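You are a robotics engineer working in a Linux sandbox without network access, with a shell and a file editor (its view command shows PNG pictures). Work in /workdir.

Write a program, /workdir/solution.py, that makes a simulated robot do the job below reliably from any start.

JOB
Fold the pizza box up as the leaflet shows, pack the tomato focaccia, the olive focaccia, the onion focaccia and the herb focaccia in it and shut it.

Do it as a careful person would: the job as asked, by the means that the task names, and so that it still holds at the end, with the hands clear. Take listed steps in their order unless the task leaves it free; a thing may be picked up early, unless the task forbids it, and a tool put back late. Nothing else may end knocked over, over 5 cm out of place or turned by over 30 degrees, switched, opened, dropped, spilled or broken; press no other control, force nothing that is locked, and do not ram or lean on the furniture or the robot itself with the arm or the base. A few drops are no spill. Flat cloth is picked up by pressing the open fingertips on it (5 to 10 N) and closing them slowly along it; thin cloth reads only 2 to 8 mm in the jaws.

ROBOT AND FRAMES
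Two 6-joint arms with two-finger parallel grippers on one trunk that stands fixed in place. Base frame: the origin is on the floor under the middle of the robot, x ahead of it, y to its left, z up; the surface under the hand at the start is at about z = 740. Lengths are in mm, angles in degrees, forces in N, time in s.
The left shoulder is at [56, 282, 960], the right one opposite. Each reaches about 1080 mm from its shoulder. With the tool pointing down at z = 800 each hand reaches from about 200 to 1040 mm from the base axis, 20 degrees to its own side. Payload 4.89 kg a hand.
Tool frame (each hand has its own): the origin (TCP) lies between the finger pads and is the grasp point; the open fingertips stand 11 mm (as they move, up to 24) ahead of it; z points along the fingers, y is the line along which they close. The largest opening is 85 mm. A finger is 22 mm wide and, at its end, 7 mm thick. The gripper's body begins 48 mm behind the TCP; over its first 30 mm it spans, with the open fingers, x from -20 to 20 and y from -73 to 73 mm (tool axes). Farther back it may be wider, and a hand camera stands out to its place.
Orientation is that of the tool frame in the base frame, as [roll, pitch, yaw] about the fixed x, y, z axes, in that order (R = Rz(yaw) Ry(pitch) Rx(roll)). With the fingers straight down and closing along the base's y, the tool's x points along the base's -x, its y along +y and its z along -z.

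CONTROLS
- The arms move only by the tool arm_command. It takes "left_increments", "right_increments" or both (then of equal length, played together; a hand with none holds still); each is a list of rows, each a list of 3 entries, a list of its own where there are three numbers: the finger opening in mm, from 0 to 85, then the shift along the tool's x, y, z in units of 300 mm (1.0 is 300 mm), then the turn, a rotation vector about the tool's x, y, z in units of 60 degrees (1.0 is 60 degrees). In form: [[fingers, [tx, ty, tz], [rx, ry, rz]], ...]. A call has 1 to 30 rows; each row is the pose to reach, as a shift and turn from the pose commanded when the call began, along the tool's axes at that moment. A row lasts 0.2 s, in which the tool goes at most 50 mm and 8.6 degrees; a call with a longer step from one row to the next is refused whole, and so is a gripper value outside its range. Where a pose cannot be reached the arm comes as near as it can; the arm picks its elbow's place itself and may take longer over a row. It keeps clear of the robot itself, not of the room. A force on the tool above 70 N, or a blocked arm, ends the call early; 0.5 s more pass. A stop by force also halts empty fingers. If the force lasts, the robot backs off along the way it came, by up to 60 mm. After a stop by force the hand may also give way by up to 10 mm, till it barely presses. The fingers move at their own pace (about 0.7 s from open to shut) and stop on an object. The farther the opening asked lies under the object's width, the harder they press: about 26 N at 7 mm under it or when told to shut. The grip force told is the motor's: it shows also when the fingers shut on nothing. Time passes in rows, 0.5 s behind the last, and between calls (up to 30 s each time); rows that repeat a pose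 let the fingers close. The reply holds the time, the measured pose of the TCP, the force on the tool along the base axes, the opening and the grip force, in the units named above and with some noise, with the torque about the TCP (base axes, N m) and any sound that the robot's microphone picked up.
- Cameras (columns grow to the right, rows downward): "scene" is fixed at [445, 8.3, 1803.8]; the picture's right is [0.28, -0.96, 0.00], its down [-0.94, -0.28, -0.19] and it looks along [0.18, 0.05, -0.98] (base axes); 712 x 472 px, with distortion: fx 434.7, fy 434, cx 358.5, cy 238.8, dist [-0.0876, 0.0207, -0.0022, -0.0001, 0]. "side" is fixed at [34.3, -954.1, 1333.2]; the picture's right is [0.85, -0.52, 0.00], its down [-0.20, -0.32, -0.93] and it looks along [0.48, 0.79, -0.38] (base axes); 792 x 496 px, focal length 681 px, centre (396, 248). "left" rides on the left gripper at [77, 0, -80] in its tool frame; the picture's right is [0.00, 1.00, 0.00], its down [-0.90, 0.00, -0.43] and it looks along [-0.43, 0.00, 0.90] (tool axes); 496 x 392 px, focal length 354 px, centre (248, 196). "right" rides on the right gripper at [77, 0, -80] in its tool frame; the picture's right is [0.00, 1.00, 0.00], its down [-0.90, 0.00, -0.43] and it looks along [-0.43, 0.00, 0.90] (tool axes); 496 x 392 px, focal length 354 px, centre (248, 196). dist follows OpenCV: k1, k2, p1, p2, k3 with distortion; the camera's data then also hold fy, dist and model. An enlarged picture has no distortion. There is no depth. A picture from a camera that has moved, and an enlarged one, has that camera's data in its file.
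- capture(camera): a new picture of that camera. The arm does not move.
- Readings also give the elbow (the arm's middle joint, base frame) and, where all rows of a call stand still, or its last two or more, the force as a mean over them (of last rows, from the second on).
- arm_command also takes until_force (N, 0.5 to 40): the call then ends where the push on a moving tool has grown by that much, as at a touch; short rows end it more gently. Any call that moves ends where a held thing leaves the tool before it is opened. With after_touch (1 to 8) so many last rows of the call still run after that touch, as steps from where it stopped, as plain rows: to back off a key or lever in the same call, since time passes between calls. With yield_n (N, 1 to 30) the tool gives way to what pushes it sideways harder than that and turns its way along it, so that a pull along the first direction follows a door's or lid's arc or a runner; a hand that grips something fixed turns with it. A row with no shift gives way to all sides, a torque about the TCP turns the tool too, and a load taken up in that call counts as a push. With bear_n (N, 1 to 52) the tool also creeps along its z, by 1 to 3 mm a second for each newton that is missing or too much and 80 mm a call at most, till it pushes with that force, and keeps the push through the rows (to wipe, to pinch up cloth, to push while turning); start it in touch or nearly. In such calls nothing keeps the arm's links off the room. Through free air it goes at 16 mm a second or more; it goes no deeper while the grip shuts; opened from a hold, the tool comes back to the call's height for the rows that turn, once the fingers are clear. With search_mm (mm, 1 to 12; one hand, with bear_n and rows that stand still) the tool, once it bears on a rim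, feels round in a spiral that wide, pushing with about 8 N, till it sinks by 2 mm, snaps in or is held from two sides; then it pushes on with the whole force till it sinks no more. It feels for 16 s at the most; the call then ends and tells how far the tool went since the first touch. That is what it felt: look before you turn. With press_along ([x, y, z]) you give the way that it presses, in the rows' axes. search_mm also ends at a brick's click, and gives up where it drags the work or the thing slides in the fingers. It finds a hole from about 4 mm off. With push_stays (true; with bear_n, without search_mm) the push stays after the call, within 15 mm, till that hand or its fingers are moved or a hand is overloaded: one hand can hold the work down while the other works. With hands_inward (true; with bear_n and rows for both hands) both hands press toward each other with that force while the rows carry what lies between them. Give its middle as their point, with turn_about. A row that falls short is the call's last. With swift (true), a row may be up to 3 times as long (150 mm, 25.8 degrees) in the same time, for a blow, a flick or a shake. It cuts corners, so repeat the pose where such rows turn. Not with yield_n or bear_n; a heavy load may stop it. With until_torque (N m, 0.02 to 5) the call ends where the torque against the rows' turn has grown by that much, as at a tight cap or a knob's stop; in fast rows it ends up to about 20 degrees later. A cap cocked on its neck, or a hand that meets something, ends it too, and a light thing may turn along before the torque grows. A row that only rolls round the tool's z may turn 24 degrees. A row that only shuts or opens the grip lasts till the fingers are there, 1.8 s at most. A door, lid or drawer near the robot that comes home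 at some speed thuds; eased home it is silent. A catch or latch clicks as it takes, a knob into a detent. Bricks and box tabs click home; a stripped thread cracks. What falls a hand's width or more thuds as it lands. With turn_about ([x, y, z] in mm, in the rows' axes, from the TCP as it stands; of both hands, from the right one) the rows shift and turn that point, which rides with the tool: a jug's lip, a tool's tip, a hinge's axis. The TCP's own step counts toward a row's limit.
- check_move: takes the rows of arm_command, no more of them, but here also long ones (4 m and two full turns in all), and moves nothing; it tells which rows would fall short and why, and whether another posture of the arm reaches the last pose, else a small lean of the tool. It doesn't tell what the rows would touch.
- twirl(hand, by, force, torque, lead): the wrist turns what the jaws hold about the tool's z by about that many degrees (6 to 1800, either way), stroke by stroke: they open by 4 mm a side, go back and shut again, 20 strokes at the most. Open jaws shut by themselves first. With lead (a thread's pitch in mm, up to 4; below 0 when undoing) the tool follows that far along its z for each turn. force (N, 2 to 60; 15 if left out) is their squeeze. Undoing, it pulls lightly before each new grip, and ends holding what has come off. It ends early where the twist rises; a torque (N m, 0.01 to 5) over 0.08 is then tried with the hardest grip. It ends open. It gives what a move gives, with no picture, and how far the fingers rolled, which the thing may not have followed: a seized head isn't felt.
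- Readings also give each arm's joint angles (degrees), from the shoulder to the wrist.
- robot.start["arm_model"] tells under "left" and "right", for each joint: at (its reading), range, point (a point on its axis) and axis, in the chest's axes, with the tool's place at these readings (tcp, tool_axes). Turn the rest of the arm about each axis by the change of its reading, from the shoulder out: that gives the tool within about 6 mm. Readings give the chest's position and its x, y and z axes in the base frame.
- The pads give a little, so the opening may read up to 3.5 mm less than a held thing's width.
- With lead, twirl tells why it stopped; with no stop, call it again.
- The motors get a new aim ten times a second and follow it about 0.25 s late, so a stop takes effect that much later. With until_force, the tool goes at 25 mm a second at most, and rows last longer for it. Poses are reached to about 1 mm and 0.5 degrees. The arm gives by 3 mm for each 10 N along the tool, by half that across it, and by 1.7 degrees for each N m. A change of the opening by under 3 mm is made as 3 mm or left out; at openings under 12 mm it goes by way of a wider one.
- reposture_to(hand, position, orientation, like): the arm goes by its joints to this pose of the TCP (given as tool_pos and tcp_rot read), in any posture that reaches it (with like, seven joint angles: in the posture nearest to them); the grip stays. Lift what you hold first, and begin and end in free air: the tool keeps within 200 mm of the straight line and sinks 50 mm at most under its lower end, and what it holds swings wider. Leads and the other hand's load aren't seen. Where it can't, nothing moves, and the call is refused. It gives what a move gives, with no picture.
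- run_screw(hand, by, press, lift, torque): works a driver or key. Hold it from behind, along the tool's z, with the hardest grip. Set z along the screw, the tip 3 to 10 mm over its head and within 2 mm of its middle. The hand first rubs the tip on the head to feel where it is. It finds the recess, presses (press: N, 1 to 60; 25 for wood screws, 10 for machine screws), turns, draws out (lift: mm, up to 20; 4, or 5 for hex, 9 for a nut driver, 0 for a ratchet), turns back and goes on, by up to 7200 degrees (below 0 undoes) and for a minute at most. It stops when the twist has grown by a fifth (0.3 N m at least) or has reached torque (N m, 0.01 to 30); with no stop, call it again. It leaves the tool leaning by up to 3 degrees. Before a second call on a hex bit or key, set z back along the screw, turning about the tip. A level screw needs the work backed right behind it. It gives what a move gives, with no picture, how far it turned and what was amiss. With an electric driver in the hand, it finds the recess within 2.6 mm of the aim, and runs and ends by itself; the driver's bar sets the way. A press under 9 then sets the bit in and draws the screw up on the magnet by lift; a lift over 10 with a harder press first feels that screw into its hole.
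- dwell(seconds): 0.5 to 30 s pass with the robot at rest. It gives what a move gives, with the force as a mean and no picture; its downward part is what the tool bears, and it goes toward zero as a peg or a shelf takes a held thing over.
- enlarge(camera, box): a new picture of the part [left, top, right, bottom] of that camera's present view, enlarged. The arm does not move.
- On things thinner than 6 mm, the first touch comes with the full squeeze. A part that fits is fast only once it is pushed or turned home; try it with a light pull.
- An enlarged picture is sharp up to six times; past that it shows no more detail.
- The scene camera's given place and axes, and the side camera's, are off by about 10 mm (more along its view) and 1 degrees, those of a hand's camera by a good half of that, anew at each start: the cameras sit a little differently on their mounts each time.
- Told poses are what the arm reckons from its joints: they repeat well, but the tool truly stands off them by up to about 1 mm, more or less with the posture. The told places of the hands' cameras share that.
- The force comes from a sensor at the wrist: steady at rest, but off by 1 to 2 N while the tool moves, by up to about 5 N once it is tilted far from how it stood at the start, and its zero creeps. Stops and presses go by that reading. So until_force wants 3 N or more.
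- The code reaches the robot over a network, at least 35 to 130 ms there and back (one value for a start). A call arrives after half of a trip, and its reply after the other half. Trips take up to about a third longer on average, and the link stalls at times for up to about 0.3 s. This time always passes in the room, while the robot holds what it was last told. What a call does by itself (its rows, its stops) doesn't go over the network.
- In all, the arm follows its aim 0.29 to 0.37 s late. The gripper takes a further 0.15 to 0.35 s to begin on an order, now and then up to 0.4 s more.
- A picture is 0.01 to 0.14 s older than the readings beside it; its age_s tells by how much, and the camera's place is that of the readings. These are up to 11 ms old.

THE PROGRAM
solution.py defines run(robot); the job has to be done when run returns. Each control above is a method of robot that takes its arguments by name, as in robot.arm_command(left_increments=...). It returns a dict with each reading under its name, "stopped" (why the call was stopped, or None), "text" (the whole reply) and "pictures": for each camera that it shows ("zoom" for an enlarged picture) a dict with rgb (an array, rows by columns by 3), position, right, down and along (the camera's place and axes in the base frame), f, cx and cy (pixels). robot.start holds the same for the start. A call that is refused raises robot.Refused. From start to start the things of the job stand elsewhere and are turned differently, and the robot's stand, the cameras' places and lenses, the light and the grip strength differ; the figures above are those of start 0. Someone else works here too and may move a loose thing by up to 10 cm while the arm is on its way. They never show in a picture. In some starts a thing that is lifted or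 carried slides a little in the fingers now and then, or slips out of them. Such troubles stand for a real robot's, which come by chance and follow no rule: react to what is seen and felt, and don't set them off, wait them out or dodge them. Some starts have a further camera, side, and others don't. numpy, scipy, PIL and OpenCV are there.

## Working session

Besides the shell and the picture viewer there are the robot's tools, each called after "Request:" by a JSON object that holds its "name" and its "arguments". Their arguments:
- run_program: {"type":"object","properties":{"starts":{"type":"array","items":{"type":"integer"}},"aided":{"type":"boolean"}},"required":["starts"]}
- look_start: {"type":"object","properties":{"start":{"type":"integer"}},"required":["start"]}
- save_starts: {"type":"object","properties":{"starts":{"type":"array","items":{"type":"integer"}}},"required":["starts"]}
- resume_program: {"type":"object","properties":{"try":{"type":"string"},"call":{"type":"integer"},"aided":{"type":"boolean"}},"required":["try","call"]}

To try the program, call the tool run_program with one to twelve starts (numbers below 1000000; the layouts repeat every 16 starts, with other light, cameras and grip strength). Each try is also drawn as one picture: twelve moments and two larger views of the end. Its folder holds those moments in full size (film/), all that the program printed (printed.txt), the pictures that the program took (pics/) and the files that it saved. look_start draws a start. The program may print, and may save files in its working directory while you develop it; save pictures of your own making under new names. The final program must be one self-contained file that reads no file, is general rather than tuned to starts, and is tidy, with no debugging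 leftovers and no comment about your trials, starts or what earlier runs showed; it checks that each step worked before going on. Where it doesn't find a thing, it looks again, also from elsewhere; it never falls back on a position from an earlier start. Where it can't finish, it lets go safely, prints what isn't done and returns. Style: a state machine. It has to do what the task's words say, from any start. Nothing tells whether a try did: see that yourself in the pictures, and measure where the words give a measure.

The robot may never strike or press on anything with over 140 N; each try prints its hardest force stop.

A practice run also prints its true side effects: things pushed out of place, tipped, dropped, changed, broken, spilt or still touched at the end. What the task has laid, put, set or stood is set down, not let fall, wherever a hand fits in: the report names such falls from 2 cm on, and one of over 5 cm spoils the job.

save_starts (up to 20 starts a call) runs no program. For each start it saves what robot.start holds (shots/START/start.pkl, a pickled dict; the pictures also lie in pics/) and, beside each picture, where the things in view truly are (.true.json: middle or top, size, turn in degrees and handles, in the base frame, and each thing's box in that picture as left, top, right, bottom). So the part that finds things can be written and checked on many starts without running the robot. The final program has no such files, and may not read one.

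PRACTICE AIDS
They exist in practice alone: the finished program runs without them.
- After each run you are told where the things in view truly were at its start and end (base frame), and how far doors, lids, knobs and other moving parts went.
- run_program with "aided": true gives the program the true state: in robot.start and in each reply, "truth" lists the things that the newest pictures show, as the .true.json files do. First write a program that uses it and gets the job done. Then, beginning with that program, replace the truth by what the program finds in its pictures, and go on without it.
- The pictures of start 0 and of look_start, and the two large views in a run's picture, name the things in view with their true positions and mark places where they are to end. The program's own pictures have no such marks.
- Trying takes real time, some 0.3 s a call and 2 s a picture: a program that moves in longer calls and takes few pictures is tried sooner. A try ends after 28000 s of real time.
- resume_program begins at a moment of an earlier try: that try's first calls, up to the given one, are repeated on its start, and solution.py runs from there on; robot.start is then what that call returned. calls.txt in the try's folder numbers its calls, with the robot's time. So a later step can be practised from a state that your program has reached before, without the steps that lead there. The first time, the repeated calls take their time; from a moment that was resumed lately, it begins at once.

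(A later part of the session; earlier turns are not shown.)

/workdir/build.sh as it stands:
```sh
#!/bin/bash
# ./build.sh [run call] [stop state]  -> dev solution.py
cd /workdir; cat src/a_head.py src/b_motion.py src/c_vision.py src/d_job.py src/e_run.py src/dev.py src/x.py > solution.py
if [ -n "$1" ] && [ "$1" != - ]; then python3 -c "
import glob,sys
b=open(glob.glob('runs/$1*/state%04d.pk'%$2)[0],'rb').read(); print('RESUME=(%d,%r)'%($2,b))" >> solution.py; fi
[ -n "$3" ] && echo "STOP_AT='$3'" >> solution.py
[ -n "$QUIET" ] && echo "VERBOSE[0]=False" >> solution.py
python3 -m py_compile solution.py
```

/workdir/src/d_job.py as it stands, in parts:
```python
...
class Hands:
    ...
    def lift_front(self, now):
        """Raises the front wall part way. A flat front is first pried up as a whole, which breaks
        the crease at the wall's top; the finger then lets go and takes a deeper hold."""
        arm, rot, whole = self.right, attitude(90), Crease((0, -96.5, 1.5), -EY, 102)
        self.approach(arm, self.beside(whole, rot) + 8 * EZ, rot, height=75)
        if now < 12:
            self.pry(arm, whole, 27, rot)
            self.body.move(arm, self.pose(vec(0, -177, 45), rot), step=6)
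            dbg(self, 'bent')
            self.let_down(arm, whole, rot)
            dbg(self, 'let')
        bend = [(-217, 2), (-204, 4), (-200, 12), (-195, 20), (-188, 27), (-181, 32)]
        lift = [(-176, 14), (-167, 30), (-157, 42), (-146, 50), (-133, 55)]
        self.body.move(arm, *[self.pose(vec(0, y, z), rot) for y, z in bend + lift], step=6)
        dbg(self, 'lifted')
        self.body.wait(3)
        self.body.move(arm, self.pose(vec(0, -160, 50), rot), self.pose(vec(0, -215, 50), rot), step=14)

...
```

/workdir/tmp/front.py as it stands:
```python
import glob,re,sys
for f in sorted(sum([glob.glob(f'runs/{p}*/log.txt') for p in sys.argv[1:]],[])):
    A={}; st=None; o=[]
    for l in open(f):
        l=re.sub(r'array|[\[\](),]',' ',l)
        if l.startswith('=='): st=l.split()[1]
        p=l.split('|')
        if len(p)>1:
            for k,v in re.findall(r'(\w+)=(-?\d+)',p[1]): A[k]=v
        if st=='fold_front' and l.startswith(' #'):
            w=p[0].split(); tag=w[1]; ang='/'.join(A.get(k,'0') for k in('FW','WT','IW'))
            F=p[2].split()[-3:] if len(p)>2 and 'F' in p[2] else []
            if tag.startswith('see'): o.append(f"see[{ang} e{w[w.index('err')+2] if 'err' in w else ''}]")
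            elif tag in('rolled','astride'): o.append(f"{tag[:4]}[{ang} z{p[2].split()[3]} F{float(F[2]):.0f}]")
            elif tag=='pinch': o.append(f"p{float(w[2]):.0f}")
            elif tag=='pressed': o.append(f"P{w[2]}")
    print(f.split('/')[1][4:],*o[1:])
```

```bash
cd /workdir && cat src/c_vision.py
```

```text
# ---------------------------------------------------------------------------- the box's shape

TABLE, CARD = 740.0, 3.0
WALL = 51.0                 # the height of the folded walls
NEAR, FAR = -1, 1


class Panel:
    """A convex panel of the blank: its outline when flat, and the crease that it turns about."""

    def __init__(self, parent, hinge, out, outline):
        self.parent, self.hinge, self.axis = parent, vec(*hinge, CARD / 2), np.cross(out, EZ)
        self.corners = np.array([(x, y, z) for z in (0, CARD) for x, y in outline], float)


def blank_panels():
    def across(*half):
        return list(half) + [(-x, y) for x, y in half[::-1]]

    panels = {
        "base": Panel(None, (0, 0), EX, across((91.5, -96.5), (91.5, 96.5))),
        "back wall": Panel("base", (0, 96.5), EY, across((92.5, 96.5), (92.5, 144.5))),
        "lid": Panel("back wall", (0, 144.5), EY, across((88.5, 144.5), (88.5, 327.5))),
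        "flap": Panel("lid", (0, 327.5), EY, across((83, 327.5), (71, 368))),
        "front wall": Panel("base", (0, -96.5), -EY, across((92.5, -96.5), (92.5, -144.5))),
        "wall top": Panel("front wall", (0, -144.5), -EY, across((92.5, -144.5), (89, -151.4))),
        "inner wall": Panel("wall top", (0, -151.4), -EY, across((89, -151.4), (86, -198.5))),
    }
    for s in (NEAR, FAR):
        def mirrored(*outline):
            return [(s * x, y) for x, y in outline]

        panels["side", s] = Panel("base", (91.5 * s, 0), s * EX, mirrored(
            (91.5, -93.2), (140, -93.2), (140, 93.2), (91.5, 93.2)))
        panels["back ear", s] = Panel(("side", s), (0, 93.2), EY, mirrored(
            (95, 93.2), (138, 93.2), (138, 129), (128, 150), (95, 150)))
        panels["front ear", s] = Panel(("side", s), (0, -93.2), -EY, mirrored(
            (95, -93.2), (138, -93.2), (138, -134), (128, -154), (95, -154)))
        panels["wing", s] = Panel("lid", (87 * s, 0), s * EX, mirrored(
            (87, 150.5), (98, 155), (109, 165), (119.5, 180), (127, 196), (127, 306), (87, 322.5)))
        panels["tab", s] = Panel("inner wall", (0, -198.5), -EY, mirrored(
            (34, -198.5), (67, -198.5), (67, -201.5), (34, -201.5)))
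    return panels


PANELS = blank_panels()


def folded(angles):
    """The corners of every panel in the box frame, with the creases at these angles."""
    poses = {None: (np.eye(3), np.zeros(3))}
    for name, panel in PANELS.items():
        rot, shift = poses[panel.parent]
        step = cv2.Rodrigues(panel.axis * np.radians(angles.get(name, 0.0)))[0]
        poses[name] = rot @ step, rot @ (panel.hinge - step @ panel.hinge) + shift
    return [panel.corners @ poses[name][0].T + poses[name][1] for name, panel in PANELS.items()]


# ---------------------------------------------------------------------------- pictures

def ramp(values, zero, one):
    return np.clip((values - zero) / (one - zero), 0, 1)


def lookup(image, pixels, outside=0.0):
    """The image's values at an array of (column, row) places."""
    rows_columns = np.moveaxis(pixels[..., ::-1], -1, 0) - 0.5
    return ndimage.map_coordinates(image.astype(np.float32), rows_columns, order=1, cval=outside)


def smoothed(picture):
    return cv2.GaussianBlur(picture["rgb"].astype(np.float32), (0, 0), 1.0) + 2


def stone_colour(pictures):
    """The colour that a camera gives the table's neutral stone, the bluest thing in its pictures."""
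    pixels = np.vstack([smoothed(picture).reshape(-1, 3) for picture in pictures])
    pixels = pixels[pixels.max(1) < 252]
    stone = pixels[pixels[:, 2] > np.percentile(pixels[:, 2], 91)]
    return np.median(stone / stone[:, 1:2], 0) * np.median(stone[:, 1])


class View:
    """A picture with its camera. Its colours are told against that of the stone."""

    def __init__(self, picture, mount=None, white=None):
        self.picture = picture
        self.mount = np.zeros(6) if mount is None else mount
        self.axes = np.array([picture["right"], picture["down"], picture["along"]], float)
        self.focal = vec(picture["f"], picture.get("fy", picture["f"]))
        self.centre = vec(picture["cx"], picture["cy"])
        rgb = smoothed(picture) / (stone_colour([picture]) if white is None else white)
        self.size = vec(*rgb.shape[1::-1])
        self.light = rgb[..., 1]
        self.red, self.yellow = np.log(rgb[..., 0] / rgb[..., 1]), np.log(rgb[..., 1] / rgb[..., 2])
        warm, ochre = rgb[..., 0] - rgb[..., 2], rgb[..., 1] - rgb[..., 2]
        self.card = ramp(warm, 0.05, 0.12) * ramp(self.yellow - self.red, -0.02, 0.03) * ramp(ochre, 0.24, 0.2)
        self.dark = (cv2.GaussianBlur(self.light, (0, 0), 2.5) < 0.36) & (cv2.GaussianBlur(warm, (0, 0), 2.5) < 0.07)
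        self.neutral = (np.abs(self.red) < 0.08) & (np.abs(self.yellow) < 0.1) & ~self.dark
        self.bread = (ochre > 0.16) & (self.yellow > 0.28) & (self.red > 0.03) & (self.yellow - self.red > 0.04)
        self.board = (self.red > 0.16) & (self.yellow - self.red < 0.04) & (self.light < 0.5)

    def camera(self, mount=None):
        """The camera's place and axes, given how it sits on its mount (mm and degrees)."""
        mount = self.mount if mount is None else mount
        twist = cv2.Rodrigues(np.radians(mount[3:]))[0]
        return self.picture["position"] + mount[:3] @ self.axes, twist.T @ self.axes

    def project(self, points, mount=None):
        place, axes = self.camera(mount)
        local = (points - place) @ axes.T
        x, y = np.moveaxis(local[..., :2] / np.maximum(local[..., 2:], 20), -1, 0)
        if self.picture.get("dist") is not None:
            k1, k2, p1, p2, k3 = self.picture["dist"]
            r2 = np.minimum(x * x + y * y, 2.0)
            gain = 1 + r2 * (k1 + r2 * (k2 + r2 * k3))
            x, y = (x * gain + 2 * p1 * x * y + p2 * (r2 + 2 * x * x),
                    y * gain + 2 * p2 * x * y + p1 * (r2 + 2 * y * y))
        return np.stack([x, y], -1) * self.focal + self.centre

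    def on_plane(self, pixels, height):
        """Where the rays of an undistorted picture meet a level plane."""
        place, axes = self.camera()
        flat = (pixels - self.centre) / self.focal
        rays = np.concatenate([flat, np.ones_like(flat[..., :1])], -1) @ axes
        return place + rays * (height - place[2]) / rays[..., 2:]

    def sees(self, pixels, margin=0.0):
        return np.all((pixels > margin) & (pixels < self.size - margin), -1)


def hull_edges(pixels):
    """The edges of the points' convex hull: the indices of their ends, and their outward normals."""
    first = cv2.convexHull(pixels.astype(np.float32), returnPoints=False).ravel()
    second = np.roll(first, -1)
    run = pixels[second] - pixels[first]
    normals = run[:, ::-1] * vec(1, -1) / np.maximum(np.linalg.norm(run, axis=1, keepdims=True), 1e-9)
    return first, second, normals


def outside_by(points, pixels):
    """How far the points lie outside the convex hull of the pixels."""
    first, _, normals = hull_edges(pixels)
    return (points @ normals.T - np.sum(pixels[first] * normals, 1)).max(-1)


class Outline:
    """Points of the box's expected outline in a view, each with the card's edge found near it."""

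    def __init__(self, view, box, angles, reach):
        self.view = view
        shapes = [view.project(box.world(corners)) for corners in folded(angles)]
        rows, offset = [], 0
        for pixels in shapes:
            for i, j, normal in zip(*hull_edges(pixels)):
                count = min(int(norm(pixels[j] - pixels[i]) / 4), 200)
                rows += [(offset + i, offset + j, (k + 0.5) / count, *normal) for k in range(count)]
            offset += len(pixels)
        rows = np.array(rows)
        self.ends, self.share, self.normals = rows[:, :2].astype(int), rows[:, 2:3], rows[:, 3:]
        at = self.pixels(box, angles)
        beyond = at[:, None] + vec(1, 3, 6)[:, None] * self.normals[:, None]
        free = np.all([outside_by(beyond, pixels).min(1) > 0 for pixels in shapes], 0)
        hidden = lookup(view.dark, at[:, None] + vec(-5, 0, 5)[:, None] * self.normals[:, None]).max(1) > 0.5
        self.keep(free & view.sees(at, 6) & ~hidden)
        at = self.pixels(box, angles)
        self.expected = len(at)

        steps = np.arange(-reach - 4, reach + 4.1, 0.5)
        across = at[:, None] + steps[:, None] * self.normals[:, None]
        kernel = np.r_[np.ones(8), 0, -np.ones(8)] / 8
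        drop = ndimage.correlate1d(lookup(view.card, across, 0.5), kernel, axis=1)[:, 8:-8]
        best = (drop - 0.004 * np.abs(steps[8:-8])).argmax(1)
        self.found = at + steps[8:-8][best, None] * self.normals
        hidden = lookup(view.dark, self.found + 4 * self.normals, 1.0) > 0.5
        clear = (drop[np.arange(len(at)), best] > 0.55) & ~hidden
        self.found = self.found[clear]
        self.keep(clear)

    def keep(self, chosen):
        self.ends, self.share, self.normals = self.ends[chosen], self.share[chosen], self.normals[chosen]

    def pixels(self, box, angles, mount=None):
        corners = box.world(np.vstack(folded(angles)))
        points = corners[self.ends[:, 0]] * (1 - self.share) + corners[self.ends[:, 1]] * self.share
        return self.view.project(points, mount)

    def misses(self, box, angles, mount=None):
        return np.sum((self.pixels(box, angles, mount) - self.found) * self.normals, 1)


def shifted(box, change):
    return Frame(box.origin + vec(*change[:2], 0), box.yaw + change[2])


def fit_box(views, box, angles, loose=(), reaches=(16, 8, 4, 3)):
    """Fits the box's place and the loose creases to its outline.
    Also tells how many points of the outline were found where they belong, and their share."""
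    angles = dict(angles)
    for reach in reaches:
        outlines = [Outline(view, box, angles, reach) for view in views]

        def changed(change):
            return shifted(box, change), {**angles, **{n: angles[n] + d for n, d in zip(loose, change[3:])}}

        def misses(change):
            leash = change * np.r_[0.1, 0.1, 0.3, [0.15] * len(loose)]
            return np.concatenate([outline.misses(*changed(change)) for outline in outlines] + [leash])

        fit = least_squares(misses, np.zeros(3 + len(loose)), loss="cauchy", f_scale=reach / 4, max_nfev=12)
        box, angles = changed(fit.x)
    good = int(np.sum(np.abs(fit.fun[:-len(fit.x)]) < 2))
    return box, angles, good, good / max(1, sum(outline.expected for outline in outlines))


def fit_mounts(views, box):
    """Finds how the hands' cameras sit from views of the flat blank, given per hand.
    Also tells the blank's place and the least share of its outline that agrees in a view."""
    mounts = {side: np.zeros(6) for side in views}
    for reach in (24, 12, 6, 3):
        outlines = [(k, Outline(view, box, {}, reach)) for k, side in enumerate(views) for view in views[side]]

        def misses(values):
            place, seats = shifted(box, values), values[3:].reshape(-1, 6)
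            leash = (seats * np.repeat([0.5, 4.0], 3)).ravel()
            return np.concatenate([outline.misses(place, {}, seats[k]) for k, outline in outlines] + [leash])

        start = np.r_[np.zeros(3), np.concatenate(list(mounts.values()))]
        values = least_squares(misses, start, loss="soft_l1", f_scale=reach / 4, max_nfev=15).x
        box, mounts = shifted(box, values), dict(zip(views, values[3:].reshape(-1, 6)))
        for side in views:
            for view in views[side]:
                view.mount = mounts[side]
    return mounts, box, min(np.sum(np.abs(o.misses(box, {})) < 2) / max(1, o.expected) for _, o in outlines)


def grid(*axes):
    return np.stack(np.meshgrid(*axes, indexing="ij"), -1).reshape(-1, len(axes))


def search_box(view, around, angles, span, swing):
    """Searches a view for the box, within span and swing of a frame.
    Tells the best frame, its score from 0 to 1, and the score of the given frame."""
    bodies = folded(angles)
    inner = np.vstack([0.75 * corners + 0.25 * corners.mean(0) for corners in bodies])[::2]
    floor = grid(np.arange(-180, 181, 20.0), np.arange(-240, 421, 20.0))
    gap = np.min([outside_by(floor, corners[:, :2]) for corners in bodies], 0)
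    inner = np.vstack([inner, np.pad(floor[gap < -4][::3], ((0, 0), (0, 1)))])
    outer = np.pad(floor[(gap > 10) & (gap < 40)], ((0, 0), (0, 1)))
    card = cv2.GaussianBlur(view.card, (0, 0), 2)

    def scores(frame, shifts):
        means = [lookup(card, view.project(frame.world(points) + shifts[:, None])).mean(1) for points in (inner, outer)]
        return means[0] - means[1]

    best = -1.0, around
    for far, step, wide, tick in ((span, 20.0, swing, 5.0), (16, 4.0, 4.5, 1.5)):
        shifts, middle = grid(*[np.arange(-far, far + 1, step)] * 2, [0.0]), best[1]
        for yaw in np.arange(-wide, wide + 0.1, tick):
            row = scores(shifted(middle, (0, 0, yaw)), shifts)
            if row.max() > best[0]:
                best = float(row.max()), shifted(middle, (*shifts[row.argmax(), :2], yaw))
    return best[1], best[0], float(scores(around, np.zeros((1, 3)))[0])


def silhouette(view, box, angles):
    cover = np.zeros(view.card.shape, np.uint8)
    for corners in folded(angles):
        cv2.fillConvexPoly(cover, cv2.convexHull(view.project(box.world(corners)).astype(np.int32)), 1)
    return cover > 0


def disagreement(view, box, angles):
    """The share of a view that shows stone where the box should be, or card where it should not."""
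    return np.where(silhouette(view, box, angles), view.neutral, (view.card > 0.5) & ~view.dark).mean()


def guess_angles(view, box, angles, names):
    """The angles with those of the named creases chosen so that the box covers the card in view best."""
    weight = np.where(view.dark, 0, view.card - 0.5)
    before = np.array([angles.get(name, 0.0) for name in names])

    def score(values):
        cover = silhouette(view, box, {**angles, **dict(zip(names, values))})
        return weight[cover].sum() - np.abs(values - before).sum()

    best = max(grid(*[np.arange(0, 121, 4.0 * len(names))] * len(names)), key=score)
    return {**angles, **dict(zip(names, best))}


def find_edge(view, box):
    """The x of the table's near edge in front of the box, where speckled stone meets the floor."""
    grain = cv2.blur(np.abs(view.light - cv2.GaussianBlur(view.light, (0, 0), 2)), (5, 5))
    table = (view.neutral & (grain > 0.012)) - 1.0 * (view.red > 0.2)
    xs, ys = box.origin[0] + np.arange(-420, -20, 2.5), np.arange(-480, 480, 4.0)
    best = 0.0, None
    for slope in np.arange(-0.04, 0.041, 0.008):
        points = grid(xs, ys, [TABLE])
        points += np.outer(points[:, 1], slope * EX) + box.origin[1] * EY
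        level = lookup(table, view.project(points)).reshape(len(xs), -1).mean(1)
        rise = np.convolve(level, np.r_[np.ones(8), -np.ones(8)] / 8, "valid")
        if rise.max() > max(best[0], 0.5):
            best = rise.max(), float(xs[rise.argmax() + 8] - 1.25)
    return best[1]


def blobs_on_table(view, mask, height, edge):
    """The patches of a picture's mask over the table, each as points at that height."""
    xs, ys = np.arange(edge + 15, edge + 650, 3.0), np.arange(-750, 750, 3.0)
    points = grid(xs, ys, [height]).reshape(len(xs), len(ys), 3)
    patches = ndimage.binary_closing(lookup(mask, view.project(points)) > 0.5, iterations=2)
    labels, count = ndimage.label(ndimage.binary_opening(patches, iterations=2))
    return [points[labels == k] for k in range(1, count + 1)]


# ---------------------------------------------------------------------------- the focaccia

KINDS = ("tomato", "olive", "onion", "herb")
CRUST = 20.0                # the height of a piece's top
BOARD = 10.0


class Piece(Frame):
    """Where a piece lies, with its length along X."""

    def __init__(self, origin, yaw, exact=False):
        super().__init__(origin, yaw)
        self.exact = exact


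def topping(red, yellow, light):
    """The kind of topping that has this colour, if any."""
    if red < -0.1:
        return "herb"
    if red > 0.25 and yellow < 0.0:
        return "onion"
    if red > 0.55:
        return "tomato"
    return "olive" if light < 0.36 and red < 0.25 and yellow < 0.3 else None


def find_pieces(view, foot):
    """The pieces in a hand's view by their kinds, if they lie at that height. The toppings tell
    a piece's place roughly; its outline does so exactly, where all of it shows."""
    bread = ndimage.binary_opening(view.bread)
    whole = ndimage.binary_fill_holes(ndimage.binary_closing(bread, iterations=2))
    patches = ndimage.label(whole)[0]
    spots, count = ndimage.label(ndimage.binary_erosion(whole & ~bread))
    toppings = {}
    for k in range(1, count + 1):
        spot = spots == k
        kind = topping(*(np.median(image[spot]) for image in (view.red, view.yellow, view.light)))
        if kind and spot.sum() > 5:
            place = view.on_plane(np.argwhere(spot).mean(0)[::-1] + 0.5, foot + CRUST)
            toppings.setdefault(kind, []).append((*place[:2], patches[spot][0]))
    pieces = {}
    for kind, marks in toppings.items():
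        marks = np.array(marks)
        marks = marks[np.linalg.norm(marks[:, :2] - np.median(marks[:, :2], 0), axis=1) < 45]
        if len(marks) >= 3:
            pixels = np.argwhere(patches == np.bincount(marks[:, 2].astype(int)).argmax())[:, ::-1] + 0.5
            middle, size, yaw = cv2.minAreaRect(view.on_plane(pixels, foot + CRUST)[:, :2].astype(np.float32))
            if view.sees(pixels, 2).all() and 61 < max(size) < 78 and 40 < min(size) < 56:
                pieces[kind] = Piece((*middle, foot), yaw + 90 * (size[1] > size[0]), True)
            else:
                middle = marks[:, :2].mean(0)
                pieces[kind] = Piece((*middle, foot), heading(np.linalg.svd(marks[:, :2] - middle)[2][0]), False)
    return pieces


def lying_pieces(view, box):
    """The pieces in a hand's view, each on what it lies on: the board, the box's rim,
    or else the table or the box's floor."""
    def off_middle(piece):
        return np.abs(box.local(piece.origin)[:2]).max()

    ring = grid(np.linspace(-46, 46, 9), np.linspace(-36, 36, 7), [0.0])
    ring = ring[np.max(np.abs(ring[:, :2]) / vec(46, 36), 1) > 0.99]
    pieces = find_pieces(view, TABLE + CARD / 2)
    doubtful = {kind for kind in KINDS if kind not in pieces or not pieces[kind].exact}
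    for kind, piece in find_pieces(view, TABLE + BOARD).items():
        if off_middle(piece) > 100 and lookup(view.board, view.project(piece.world(ring))).mean() > 0.2:
            pieces[kind] = piece
    for kind, piece in find_pieces(view, TABLE + WALL).items():
        if kind in doubtful and piece.exact and 72 < off_middle(piece) < 112:
            pieces[kind] = piece
    return pieces


def slide_in_fingers(view, piece):
    """How far a held piece lies along its length from where it should, told by the edge between
    its pale cut face and its crust; 0 if no such edge shows."""
    xs = np.arange(-54, -12, 0.5)
    strip = piece.world(grid(xs, np.linspace(-19, 19, 20), [CRUST]))
    crust = np.percentile(lookup(view.yellow, view.project(strip)).reshape(len(xs), -1), 80, axis=1)
    rise = np.convolve(np.minimum(crust, 0.55), np.r_[np.ones(6), -np.ones(6)] / 6, "valid")
    return float(xs[rise.argmax() + 6]) + 34.0 if rise.max() > 0.1 else 0.0
```

```bash
cd /workdir && python3 tmp/front.py 080 | cut -c1-260; echo; sed -n 1,60p runs/080_start4902/log.txt | cut -c1-250
```

```text
start4800 see[0/0/0 e] roll[0/0/0 z47. F11] astr[0/0/0 z23.5 F5] p27 p18 p9 P24 P24
start4817 see[0/0/0 e] roll[0/0/0 z47.5 F13] astr[0/0/0 z22.6 F3] p28 p19 p9 P24 P24
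start4834 see[0/0/0 e] roll[0/0/0 z48.1 F9] astr[0/0/0 z24.6 F3] p26 p17 p9 P24 P24
start4851 see[0/0/0 e] roll[0/0/0 z49.8 F14] astr[0/0/0 z36.6 F28] p38 p37 p37 see[0/0/0 e] roll[0/0/0 z42.9 F4] astr[0/0/0 z32.9 F22] p28 p15 p9 P24 P24 P30 P30
start4868 see[0/0/0 e] roll[0/0/0 z48.2 F9] astr[0/0/0 z23.2 F3] p27 p13 p9 P24 P24 P30 P30
start4885 see[0/0/0 e] roll[0/0/0 z48.1 F13] astr[0/0/0 z23.1 F2] p26 p15 p9 P24 P24 P30 P30
start4902 see[0/0/0 e] roll[0/0/0 z48.2 F15] astr[0/0/0 z22.8 F4] p27 p14 p9 P24 P24 P30 P30
start4919 see[0/0/0 e] roll[0/0/0 z48.8 F11] astr[0/0/0 z23.7 F3] p26 p14 p9 P24 P24 P30 P30
start4936 see[0/0/0 e] roll[0/0/0 z46.6 F6] astr[0/0/0 z33.5 F22] p28 p14 p9 P24 P24 P30 P30
start4953 see[0/0/0 e] roll[0/0/0 z46.6 F8] astr[0/0/0 z24.8 F4] p26 p18 p9 P24 P24
start4970 see[0/0/0 e] roll[0/0/0 z46.5 F7] astr[0/0/0 z27.4 F10] p28 p14 p9 P24 P24 P30 P30
start4987 see[0/0/0 e] roll[0/0/0 z47.3 F11] astr[0/0/0 z23.8 F2] p28 p18 p9 P24 P24

== survey @0 t=0
== calibrate @3 t=4
 cal {'right': array([  0.4,   2.1, -11.3,  -0.2,  -0.6,   0.4]), 'left': array([-3.9,  3.2, -3.7, -0.2, -0.3,  0.5])} [625.2 121.1 740. ] -2.8 0.81
== place_blank @18 t=27
 #21 see1 198 0.94 moved [ 0.3 -0.4] 0.0 | 
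 #22 goal [587.1  90.  740. ] [-38.4 -30.7   0. ] -2.8 |  |
 #26 moved? 0.8 0.7 [ 8. 12.  0.] |  | L [-0.3 40.4 12.3] F [0. 0. 0.]
== place_blank @28 t=42
 #32 see2 192 0.94 moved [2.7 5.2] -0.3 | 
 #33 goal [587.1  90.  740. ] [-2.9 -5.   0. ] -3.1 |  |
== place_blank @42 t=72
 #46 see3 187 0.91 moved [-1.1 -0.4] -0.2 | 
 #47 goal [587.1  90.  740. ] [-1.3 -4.7  0. ] -0.2 |  |
== fold_sides @47 t=77
 #51 see4 188 0.93 moved [0.2 0.4] 0.0 nS=1 fS=1 | 
 #58 pried True |  | L [-132.9   -9.6   27.5] F [-13.8   1.1   4. ]
 #61 over 141 |  | L [-55.   25.1  33.3] F [-0.2 -0.3 -0.6]
== fold_sides @62 t=112
 #66 see5 194 0.93 moved [4.7 0.3] -0.4 nS=18 fS=1 | 
 #71 over 141 |  | L [-54.5  24.7  33.9] F [-1.9 -0.4  6.3]
== fold_sides @72 t=139
 #76 see6 180 0.92 moved [ 0.2 -0.1] -0.1 nS=69 fS=0 | 
 #81 pried False |  | L [132.5  -9.8  26.6] F [-0.1 -0.2  0. ]
 #86 pried True |  | L [136.5  -9.9  31.3] F [12.4  0.1  4.8]
 #91 over 141 |  | L [54.3 24.9 33.8] F [-1.6  1.1  9.7]
== fold_sides @92 t=180
 #96 see7 161 0.86 moved [-1.2  0.3] 0.4 nS=69 fS=83 | 
== fold_back_ears @96 t=186
 #99 see8 172 0.92 moved [-0.2 -0.1] 0.0 nS=69 fS=83 fB=-2 nB=-2 | 
 #104 ear over 152 |  | L [60.8 63.  19.3] F [-0.4  0.6 -0.2]
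== fold_back_ears @105 t=210
 #109 see9 180 0.91 moved [0.2 0.4] -0.0 nS=69 fS=76 fB=63 nB=-2 | 
 #113 ear over 152 |  | L [60.9 62.8 19.3] F [-0.4  0.2  0. ]
== fold_back_ears @114 t=236
 #118 see10 178 0.89 moved [-0.1 -0.1] -0.0 nS=69 fS=76 fB=81 nB=-2 | 
 #122 ear over 152 |  | L [-60.9  62.5  18.7] F [0.9 0.4 0.3]
== fold_back_ears @123 t=262
 #127 see11 191 0.95 moved [0.3 0.4] 0.0 nS=75 fS=76 fB=74 nB=86 | 
== fold_front_ears @127 t=267
 #136 see12 158 0.96 moved [-1.4 -1.1] -0.2 nS=74 fS=75 nF=-2 fF=-2 | 
 #140 ear over 146 |  | R [-57.1 -64.8  19.4] F [ 1.5  0.5 -1. ]
== fold_front_ears @141 t=307
 #145 see13 170 0.96 moved [ 0.5 -0.1] -0.2 nS=76 fS=75 nF=87 fF=-2 | 
 #149 ear over 146 |  | R [ 57.5 -65.   19. ] F [-0.1 -1.9  0.5]
== fold_front_ears @150 t=333
 #154 see14 174 0.97 moved [ 0.4 -0.6] -0.2 nS=76 fS=77 nF=100 fF=78 | 
== fold_front @154 t=339
 #157 see15 216 0.97 moved [0.3 0.4] -0.1 FW=5 WT=-11 | 
 #163 pried True |  | R [   1.  -190.    46.5] F [ 0.7 -6.   0.6]
 #164 bent |  | R [   0.9 -179.5   46.3] F [ 0.6 -6.4  4.5]
 #165 let |  | R [   0.1 -217.8   27.8] F [-0.6  0.7 -0.1]
 #167 lifted |  | R [   0.3 -133.8   57.8] F [-0.8 -5.4  4.8]
== fold_front @169 t=369
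 #173 see16 209 0.99 moved [0.3 1.4] -0.3 FW=24 WT=28 | 
 #178 rolled |  | R [ -0.2 -79.8  48.2] F [-1.  -4.9 14.8]
   STOP stopped in row 7 (right hand): the held thing left the tool; the commanded pose is now the measured one
 #180 astride |  | R [  0.  -80.2  22.8] F [0.2 0.6 4. ]
 #182 pinch 27.2 1.5 |  | R [-34.9 -86.   10.1] F [1.6 2.8 1.8]
   STOP stopped in row 3 (right hand): the held thing left the tool; the commanded pose is now the measured one
 #184 pinch 14.5 1.6 |  | R [-35.1 -90.   10.7] F [ 1.   3.5 -0.5]
```

```bash
cd /workdir && grep -n "== fold_front\|FW=" runs/080_start4851/log.txt runs/080_start4936/log.txt runs/080_start4970/log.txt| cut -c1-170 | head -40; grep -h -A1 "lifted" runs/080*/log.txt | grep lifted | cut -c1-120;  grep -h "see.*FW=.*WT=" runs/080*/log.txt | grep -v "FW=-\?[0-9] " | cut -c1-120; cat tmp/lift.py | head -30
```

```text
runs/080_start4851/log.txt:35:== fold_front_ears @111 t=240
runs/080_start4851/log.txt:38:== fold_front_ears @125 t=281
runs/080_start4851/log.txt:41:== fold_front_ears @134 t=308
runs/080_start4851/log.txt:43:== fold_front @138 t=314
runs/080_start4851/log.txt:44: #141 see14 222 0.95 moved [ 0.1 -0. ] -0.1 FW=4 WT=-8 | 
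runs/080_start4851/log.txt:49:== fold_front @152 t=345
runs/080_start4851/log.txt:50: #156 see15 216 0.97 moved [0.2 0.5] -0.0 FW=24 WT=28 | 
runs/080_start4851/log.txt:57: #173 see16 200 0.64 moved [-0.8 -2.3] -0.4 FW=37 | 
runs/080_start4851/log.txt:58:== fold_front @173 t=384
runs/080_start4851/log.txt:59: #176 see17 318 0.97 moved [0.2 2.6] 0.0 FW=37 WT=32 | 
runs/080_start4851/log.txt:72: #207 see18 171 0.97 moved [ 1.7 -1.6] 0.1 FW=87 | 
runs/080_start4936/log.txt:38:== fold_front_ears @121 t=239
runs/080_start4936/log.txt:41:== fold_front_ears @135 t=279
runs/080_start4936/log.txt:44:== fold_front_ears @145 t=306
runs/080_start4936/log.txt:46:== fold_front @149 t=312
runs/080_start4936/log.txt:47: #152 see14 225 0.99 moved [-0.1  0.7] -0.0 FW=5 WT=-11 | 
runs/080_start4936/log.txt:52:== fold_front @163 t=341
runs/080_start4936/log.txt:53: #167 see15 211 0.98 moved [0.9 0.4] -0.1 FW=25 WT=28 | 
runs/080_start4936/log.txt:67: #199 see16 189 0.96 moved [ 0.3 -0.1] -0.3 FW=87 | 
runs/080_start4970/log.txt:42:== fold_front_ears @133 t=276
runs/080_start4970/log.txt:45:== fold_front_ears @148 t=318
runs/080_start4970/log.txt:48:== fold_front_ears @158 t=346
runs/080_start4970/log.txt:50:== fold_front @162 t=352
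runs/080_start4970/log.txt:51: #165 see16 231 0.96 moved [0.8 0.4] -0.1 FW=3 WT=-8 | 
runs/080_start4970/log.txt:56:== fold_front @176 t=382
runs/080_start4970/log.txt:57: #180 see17 227 0.99 moved [0.4 0.3] -0.1 FW=24 WT=32 | 
runs/080_start4970/log.txt:70: #211 see18 196 0.97 moved [1.7 0.9] -0.7 FW=88 | 
 #145 lifted |  | R [   0.6 -134.1   57.2] F [-1.4 -5.5  4.5]
 #142 lifted |  | R [   0.  -134.6   57.1] F [-1.  -6.3  4. ]
 #154 lifted |  | R [   0.5 -134.2   57.5] F [-1.7 -6.1  3.9]
 #150 lifted |  | R [   0.4 -134.4   57.9] F [-1.  -5.8  4.5]
 #142 lifted |  | R [   0.  -134.8   57.3] F [-2.2 -5.8  3.9]
 #145 lifted |  | R [   0.6 -134.8   57.4] F [ 1.4 -5.9  5.3]
 #167 lifted |  | R [   0.3 -133.8   57.8] F [-0.8 -5.4  4.8]
 #153 lifted |  | R [   0.1 -134.7   57. ] F [-1.1 -5.6  3.3]
 #161 lifted |  | R [   0.6 -134.5   57.5] F [-1.7 -5.2  4.1]
 #153 lifted |  | R [   0.2 -134.1   57.3] F [-1.8 -6.   4.8]
 #174 lifted |  | R [   0.4 -134.5   57.9] F [-0.  -5.6  5.6]
 #162 lifted |  | R [   0.2 -133.8   57.2] F [-0.2 -5.6  4.2]
 #151 see14 207 1.0 moved [0.8 0.9] -0.2 FW=22 WT=32 | 
 #148 see14 203 0.93 moved [0.2 1.2] -0.1 FW=22 WT=32 | 
 #160 see15 212 0.99 moved [0.3 0.9] -0.1 FW=23 WT=31 | 
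 #156 see15 216 0.97 moved [0.2 0.5] -0.0 FW=24 WT=28 | 
 #176 see17 318 0.97 moved [0.2 2.6] 0.0 FW=37 WT=32 | 
 #148 see14 225 1.0 moved [0.6 0.4] -0.1 FW=23 WT=31 | 
 #151 see14 214 0.96 moved [0.3 0.5] -0.1 FW=25 WT=28 | 
 #173 see16 209 0.99 moved [0.3 1.4] -0.3 FW=24 WT=28 | 
 #159 see15 217 1.0 moved [0.2 1.8] -0.1 FW=23 WT=29 | 
 #167 see15 211 0.98 moved [0.9 0.4] -0.1 FW=25 WT=28 | 
 #159 see15 210 0.98 moved [0.6 0.4] -0.1 FW=22 WT=33 | 
 #180 see17 227 0.99 moved [0.4 0.3] -0.1 FW=24 WT=32 | 
 #168 see15 214 0.98 moved [0.3 0.5] -0.1 FW=23 WT=31 | 
import glob,re,sys
for f in sorted(sum([glob.glob(f'runs/{p}*/log.txt') for p in sys.argv[1:]],[])):
    A={}; st=None; o=[]
    for l in open(f):
        l=re.sub(r'array|[\[\](),]',' ',l)
        if l.startswith('=='): st=l.split()[1]
        p=l.split('|')
        if len(p)>1:
            for k,v in re.findall(r'(\w+)=(-?\d+)',p[1]): A[k]=v
        if st=='fold_front' and l.startswith(' #'):
            w=p[0].split(); tag=w[1]; ang='/'.join(A.get(k,'0') for k in('FW','WT','IW'))
            h=p[2].split() if len(p)>2 and 'F' in p[2] else None
            if tag.startswith('see'):
                m=dict(re.findall(r'(\w+)=(-?\d+)',p[0])); i=w.index('moved')
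                o.append(f"see[{ang} m{m['FW']}/{m['WT']} mv{w[i+2]} e{w[w.index('err')+2]}]")
            elif tag in('pried','lifted'): o.append(f"{tag[:4]}[{ang} y{float(h[2]):.0f} F{float(h[-2]):.0f},{float(h[-1]):.0f}]")
            elif tag=='astride': o.append(f"astr[{ang}]")
    print(f.split('/')[1][9:],o[0].split(' e')[1][:-1],*o[1:])
```

```bash
cd /workdir && sed -i 's/lift = \[(-176, 14), (-167, 30)/lift = [(-174, 14), (-167, 30)/' src/d_job.py && grep -n "lift = \[" src/d_job.py && QUIET=1 ./build.sh 080_start4851 138 shift_box && echo built
```

```text
183:        lift = [(-174, 14), (-167, 30), (-157, 42), (-146, 50), (-133, 55)]
built
```

Request:
{"name": "resume_program", "arguments": {"try": "080_start4851", "call": 138, "aided": true}}

```text
start 4851: the program ran to its end; ended at 412 s after 51 calls; force stops 0; side effects: pizza carton is still touched; picture: runs/083_start4851/film.png
truly, at the start (base frame, mm): pizza box middle [750.0, 148.0, 741.0], turned 5.0 degrees; tomato focaccia middle [744.0, -224.0, 760.0], turned -89.0 degrees; pizza box inside top [750.0, 150.0, 743.0], turned 5.0 degrees; olive focaccia middle [824.0, -218.0, 760.0], turned -95.0 degrees; onion focaccia middle [904.0, -229.0, 760.0], turned -89.0 degrees; herb focaccia middle [984.0, -223.0, 760.0], turned -95.0 degrees; pizza box left side middle [635.0, 138.0, 741.0], turned to 0.0 degrees (shut 90.0, open 0.0); pizza box left back ear middle [624.0, 257.0, 741.0], turned to 0.0 degrees (shut 90.0, open 0.0); pizza box left front ear middle [647.0, 16.0, 741.0], turned to -0.0 degrees (shut 90.0, open 0.0); focaccia board middle [864.0, -224.0, 745.0], turned -92.0 degrees; pizza box back wall middle [739.0, 269.0, 741.0], turned to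 -0.0 degrees (shut 90.0, open 0.0); pizza box front wall middle [761.0, 28.0, 741.0], turned to -0.0 degrees (shut 90.0, open 0.0); pizza box wall top middle [764.0, 1.0, 741.0], turned to -0.0 degrees (shut 90.0, open 0.0); pizza box inner wall middle [766.0, -26.0, 741.0], turned to 0.0 degrees (shut 90.0, open 0.0); pizza box left lid wing middle [623.0, 377.0, 741.0], turned to 0.0 degrees (shut 90.0, open 0.0); pizza box right side middle [865.0, 159.0, 741.0], turned to 0.0 degrees (shut 90.0, open 0.0)
truly, at the end (base frame, mm): pizza box middle [703.0, 112.0, 741.0], turned 0.0 degrees; tomato focaccia middle [744.0, -224.0, 760.0], turned -89.0 degrees; pizza box inside top [703.0, 114.0, 743.0], turned 0.0 degrees; olive focaccia middle [824.0, -218.0, 760.0], turned -95.0 degrees; onion focaccia middle [904.0, -229.0, 760.0], turned -89.0 degrees; herb focaccia middle [984.0, -223.0, 760.0], turned -95.0 degrees; pizza box back wall middle [704.0, 233.0, 742.0], turned to 0.0 degrees (shut 90.0, open 0.0); pizza box left back ear middle [639.0, 207.0, 766.0], turned to 87.5 degrees (shut 90.0, open 0.0); pizza box right back ear middle [769.0, 206.0, 766.0], turned to 87.6 degrees (shut 90.0, open 0.0); pizza box left side middle [611.0, 113.0, 766.0], turned to 89.0 degrees (shut 90.0, open 0.0); pizza box right side middle [795.0, 112.0, 766.0], turned to 89.0 degrees (shut 90.0, open 0.0); pizza box wall top middle [703.0, 19.0, 790.0], turned to 87.3 degrees (shut 90.0, open 0.0); pizza box inner wall middle [703.0, 23.0, 766.0], turned to 91.9 degrees (shut 90.0, open 0.0); pizza box front wall middle [703.0, 15.0, 766.0], turned to 89.4 degrees (shut 90.0, open 0.0); pizza box left front ear middle [640.0, 19.0, 766.0], turned to 89.6 degrees (shut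 90.0, open 0.0); pizza box right front ear middle [765.0, 19.0, 766.0], turned to 89.6 degrees (shut 90.0, open 0.0)
truly, parts that move: pizza box left side turns from 90 (shut) to 0 (open) degrees: 0 at the start, 0 to 137.9 on the way, 89 at the end; pizza box left back ear turns from 90 (shut) to 0 (open) degrees: 0 at the start, -7 to 148.8 on the way, 87.5 at the end; pizza box left front ear turns from 90 (shut) to 0 (open) degrees: -0 at the start, -7.1 to 142.6 on the way, 89.6 at the end; pizza box back wall turns from 90 (shut) to 0 (open) degrees: -0 at the start, -0.3 to 0.2 on the way, 0 at the end; pizza box front wall turns from 90 (shut) to 0 (open) degrees: -0 at the start, -0 to 92.7 on the way, 89.4 at the end; pizza box wall top turns from 90 (shut) to 0 (open) degrees: -0 at the start, -0 to 87.3 on the way, 87.3 at the end; pizza box inner wall turns from 90 (shut) to 0 (open) degrees: 0 at the start, 0 to 121.8 on the way, 91.9 at the end; pizza box left lid wing turns from 90 (shut) to 0 (open) degrees: 0 at the start, -0.3 to 0 on the way, -0.1 at the end
```

```bash
cd /workdir && cat runs/083_start4851/log.txt | cut -c1-230
```

```text
== fold_front @138 t=314
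 #3 see0 221 0.94 moved [0.1 0. ] -0.0 err [-0.2 -0.9] -0.1 FW=4(0) WT=-8(-0) | fB=88 nB=88 fS=77 nS=77 fF=84 nF=84
 #9 pried True | FW=10 WT=22 IW=14 | R [   1.1 -190.8   46.1] F [-0.1 -7.6  1.5]
 #10 bent | FW=-0 WT=50 | R [   0.9 -178.8   47.3] F [ 0.1 -6.6  4.5]
 #11 let | WT=22 IW=1 | R [   0.4 -217.1   28.3] F [-0.2  0.3 -0.3]
 #13 lifted | FW=48 WT=50 IW=8 | R [   0.5 -134.1   57.5] F [-2.  -5.6  3.1]
== fold_front @153 t=345
 #19 see1 217 0.96 moved [0.4 1.2] -0.0 err [ 0.2 -0.7] -0.1 FW=24(24) WT=28(26) | FW=24 WT=26 IW=1
 #24 rolled | fS=80 nS=80 fF=106 nF=106 FW=93 WT=46 IW=33 | R [  0.4 -80.3  49.4] F [-3.5 -4.  14.8]
   STOP stopped in row 7 (right hand): the held thing left the tool; the commanded pose is now the measured one
 #26 astride | fS=85 nS=85 fF=90 nF=90 FW=88 IW=90 | R [  0.8 -80.2  23.7] F [-0.7  0.5  3.3]
   STOP stopped in row 3 (right hand): the held thing left the tool; the commanded pose is now the measured one
 #29 pinch 26.8 1.3 | IW=112 | R [-34.8 -84.8  11.1] F [0.9 3.1 0.1]
 #30 pinch 15.2 3.3 | fS=87 nS=87 FW=90 WT=50 IW=121 | R [-34.9 -90.1  10.4] F [-1.9  2.8 -0.6]
 #31 pinch 9.1 29.2 | WT=58 | R [-35.  -92.8  10.6] F [-2.5  4.6 -0.6]
 #35 pressed 24 9.1 [ 60.4 -91.9  53.3] | WT=60 IW=119 | R [-33.5 -93.9  10.5] F [ 1.8 -0.6 -0.6]
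 #36 pressed 24 14.8 [ 60.7 -92.3  52.2] | WT=71 IW=102 | R [-33.9 -93.4  10.8] F [0.2 0.9 0.2]
 #38 pressed 30 9.1 [ 61.1 -91.8  51.9] | IW=108 | R [-34.4 -94.4  10.6] F [ 0.3 -2.6 -0.9]
   HEARD click, click
 #39 pressed 30 14.4 [ 61.5 -92.   50.9] | WT=85 IW=94 | R [-34.5 -94.2  11. ] F [-0.4 -0.  -0.7]
== check_front @180 t=396
 #51 see2 173 0.98 moved [ 2.6 -1.6] -0.3 err [-0.2 -0.3] -0.4 FW=88(89) | fS=89 nS=89 WT=87 IW=92
== shift_box @189 t=411
stopped
```

```bash
cd /workdir && sed -i 's/lift = \[(-174, 14), (-167, 30)/lift = [(-176, 14), (-167, 30)/' src/d_job.py && python3 mkfinal.py && python3 -m py_compile solution.py && cp -r src src_bak10 && cp solution.py tmp/final_A.py && grep -n "open(\|pickle\|truth\|dbg" solution.py; tail -25 solution.py
```

```text
unused defs set()
unused attrs set()
unused names set()
longest line 120 lines 1514
        self.park_both()

    def undone(self):
        return ([f"folding {step}" for step in STEPS[self.folds_done:]]
                + [f"packing the {kind} focaccia" for kind in KINDS if kind not in self.packed]
                + ["shutting the lid"] * (not self.is_shut))


def run(robot):
    job = Job(robot)
    state, failed, troubles = job.survey, False, 0
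    while state and job.visits[state.__name__] < VISITS and troubles < TROUBLES:
        try:
            if failed:
                state, failed = job.recover(state), False
            job.visits[state.__name__] += 1
            state = state()
        except (Trouble, robot.Refused) as trouble:
            print(f"{state.__name__}: {trouble}")
            failed, troubles = True, troubles + 1
    try:
        job.let_go()
    except (Trouble, robot.Refused) as trouble:
        print(f"letting go: {trouble}")
    print("Not done: " + ", ".join(job.undone()) if job.undone() else "The box is folded, packed and shut.")
```

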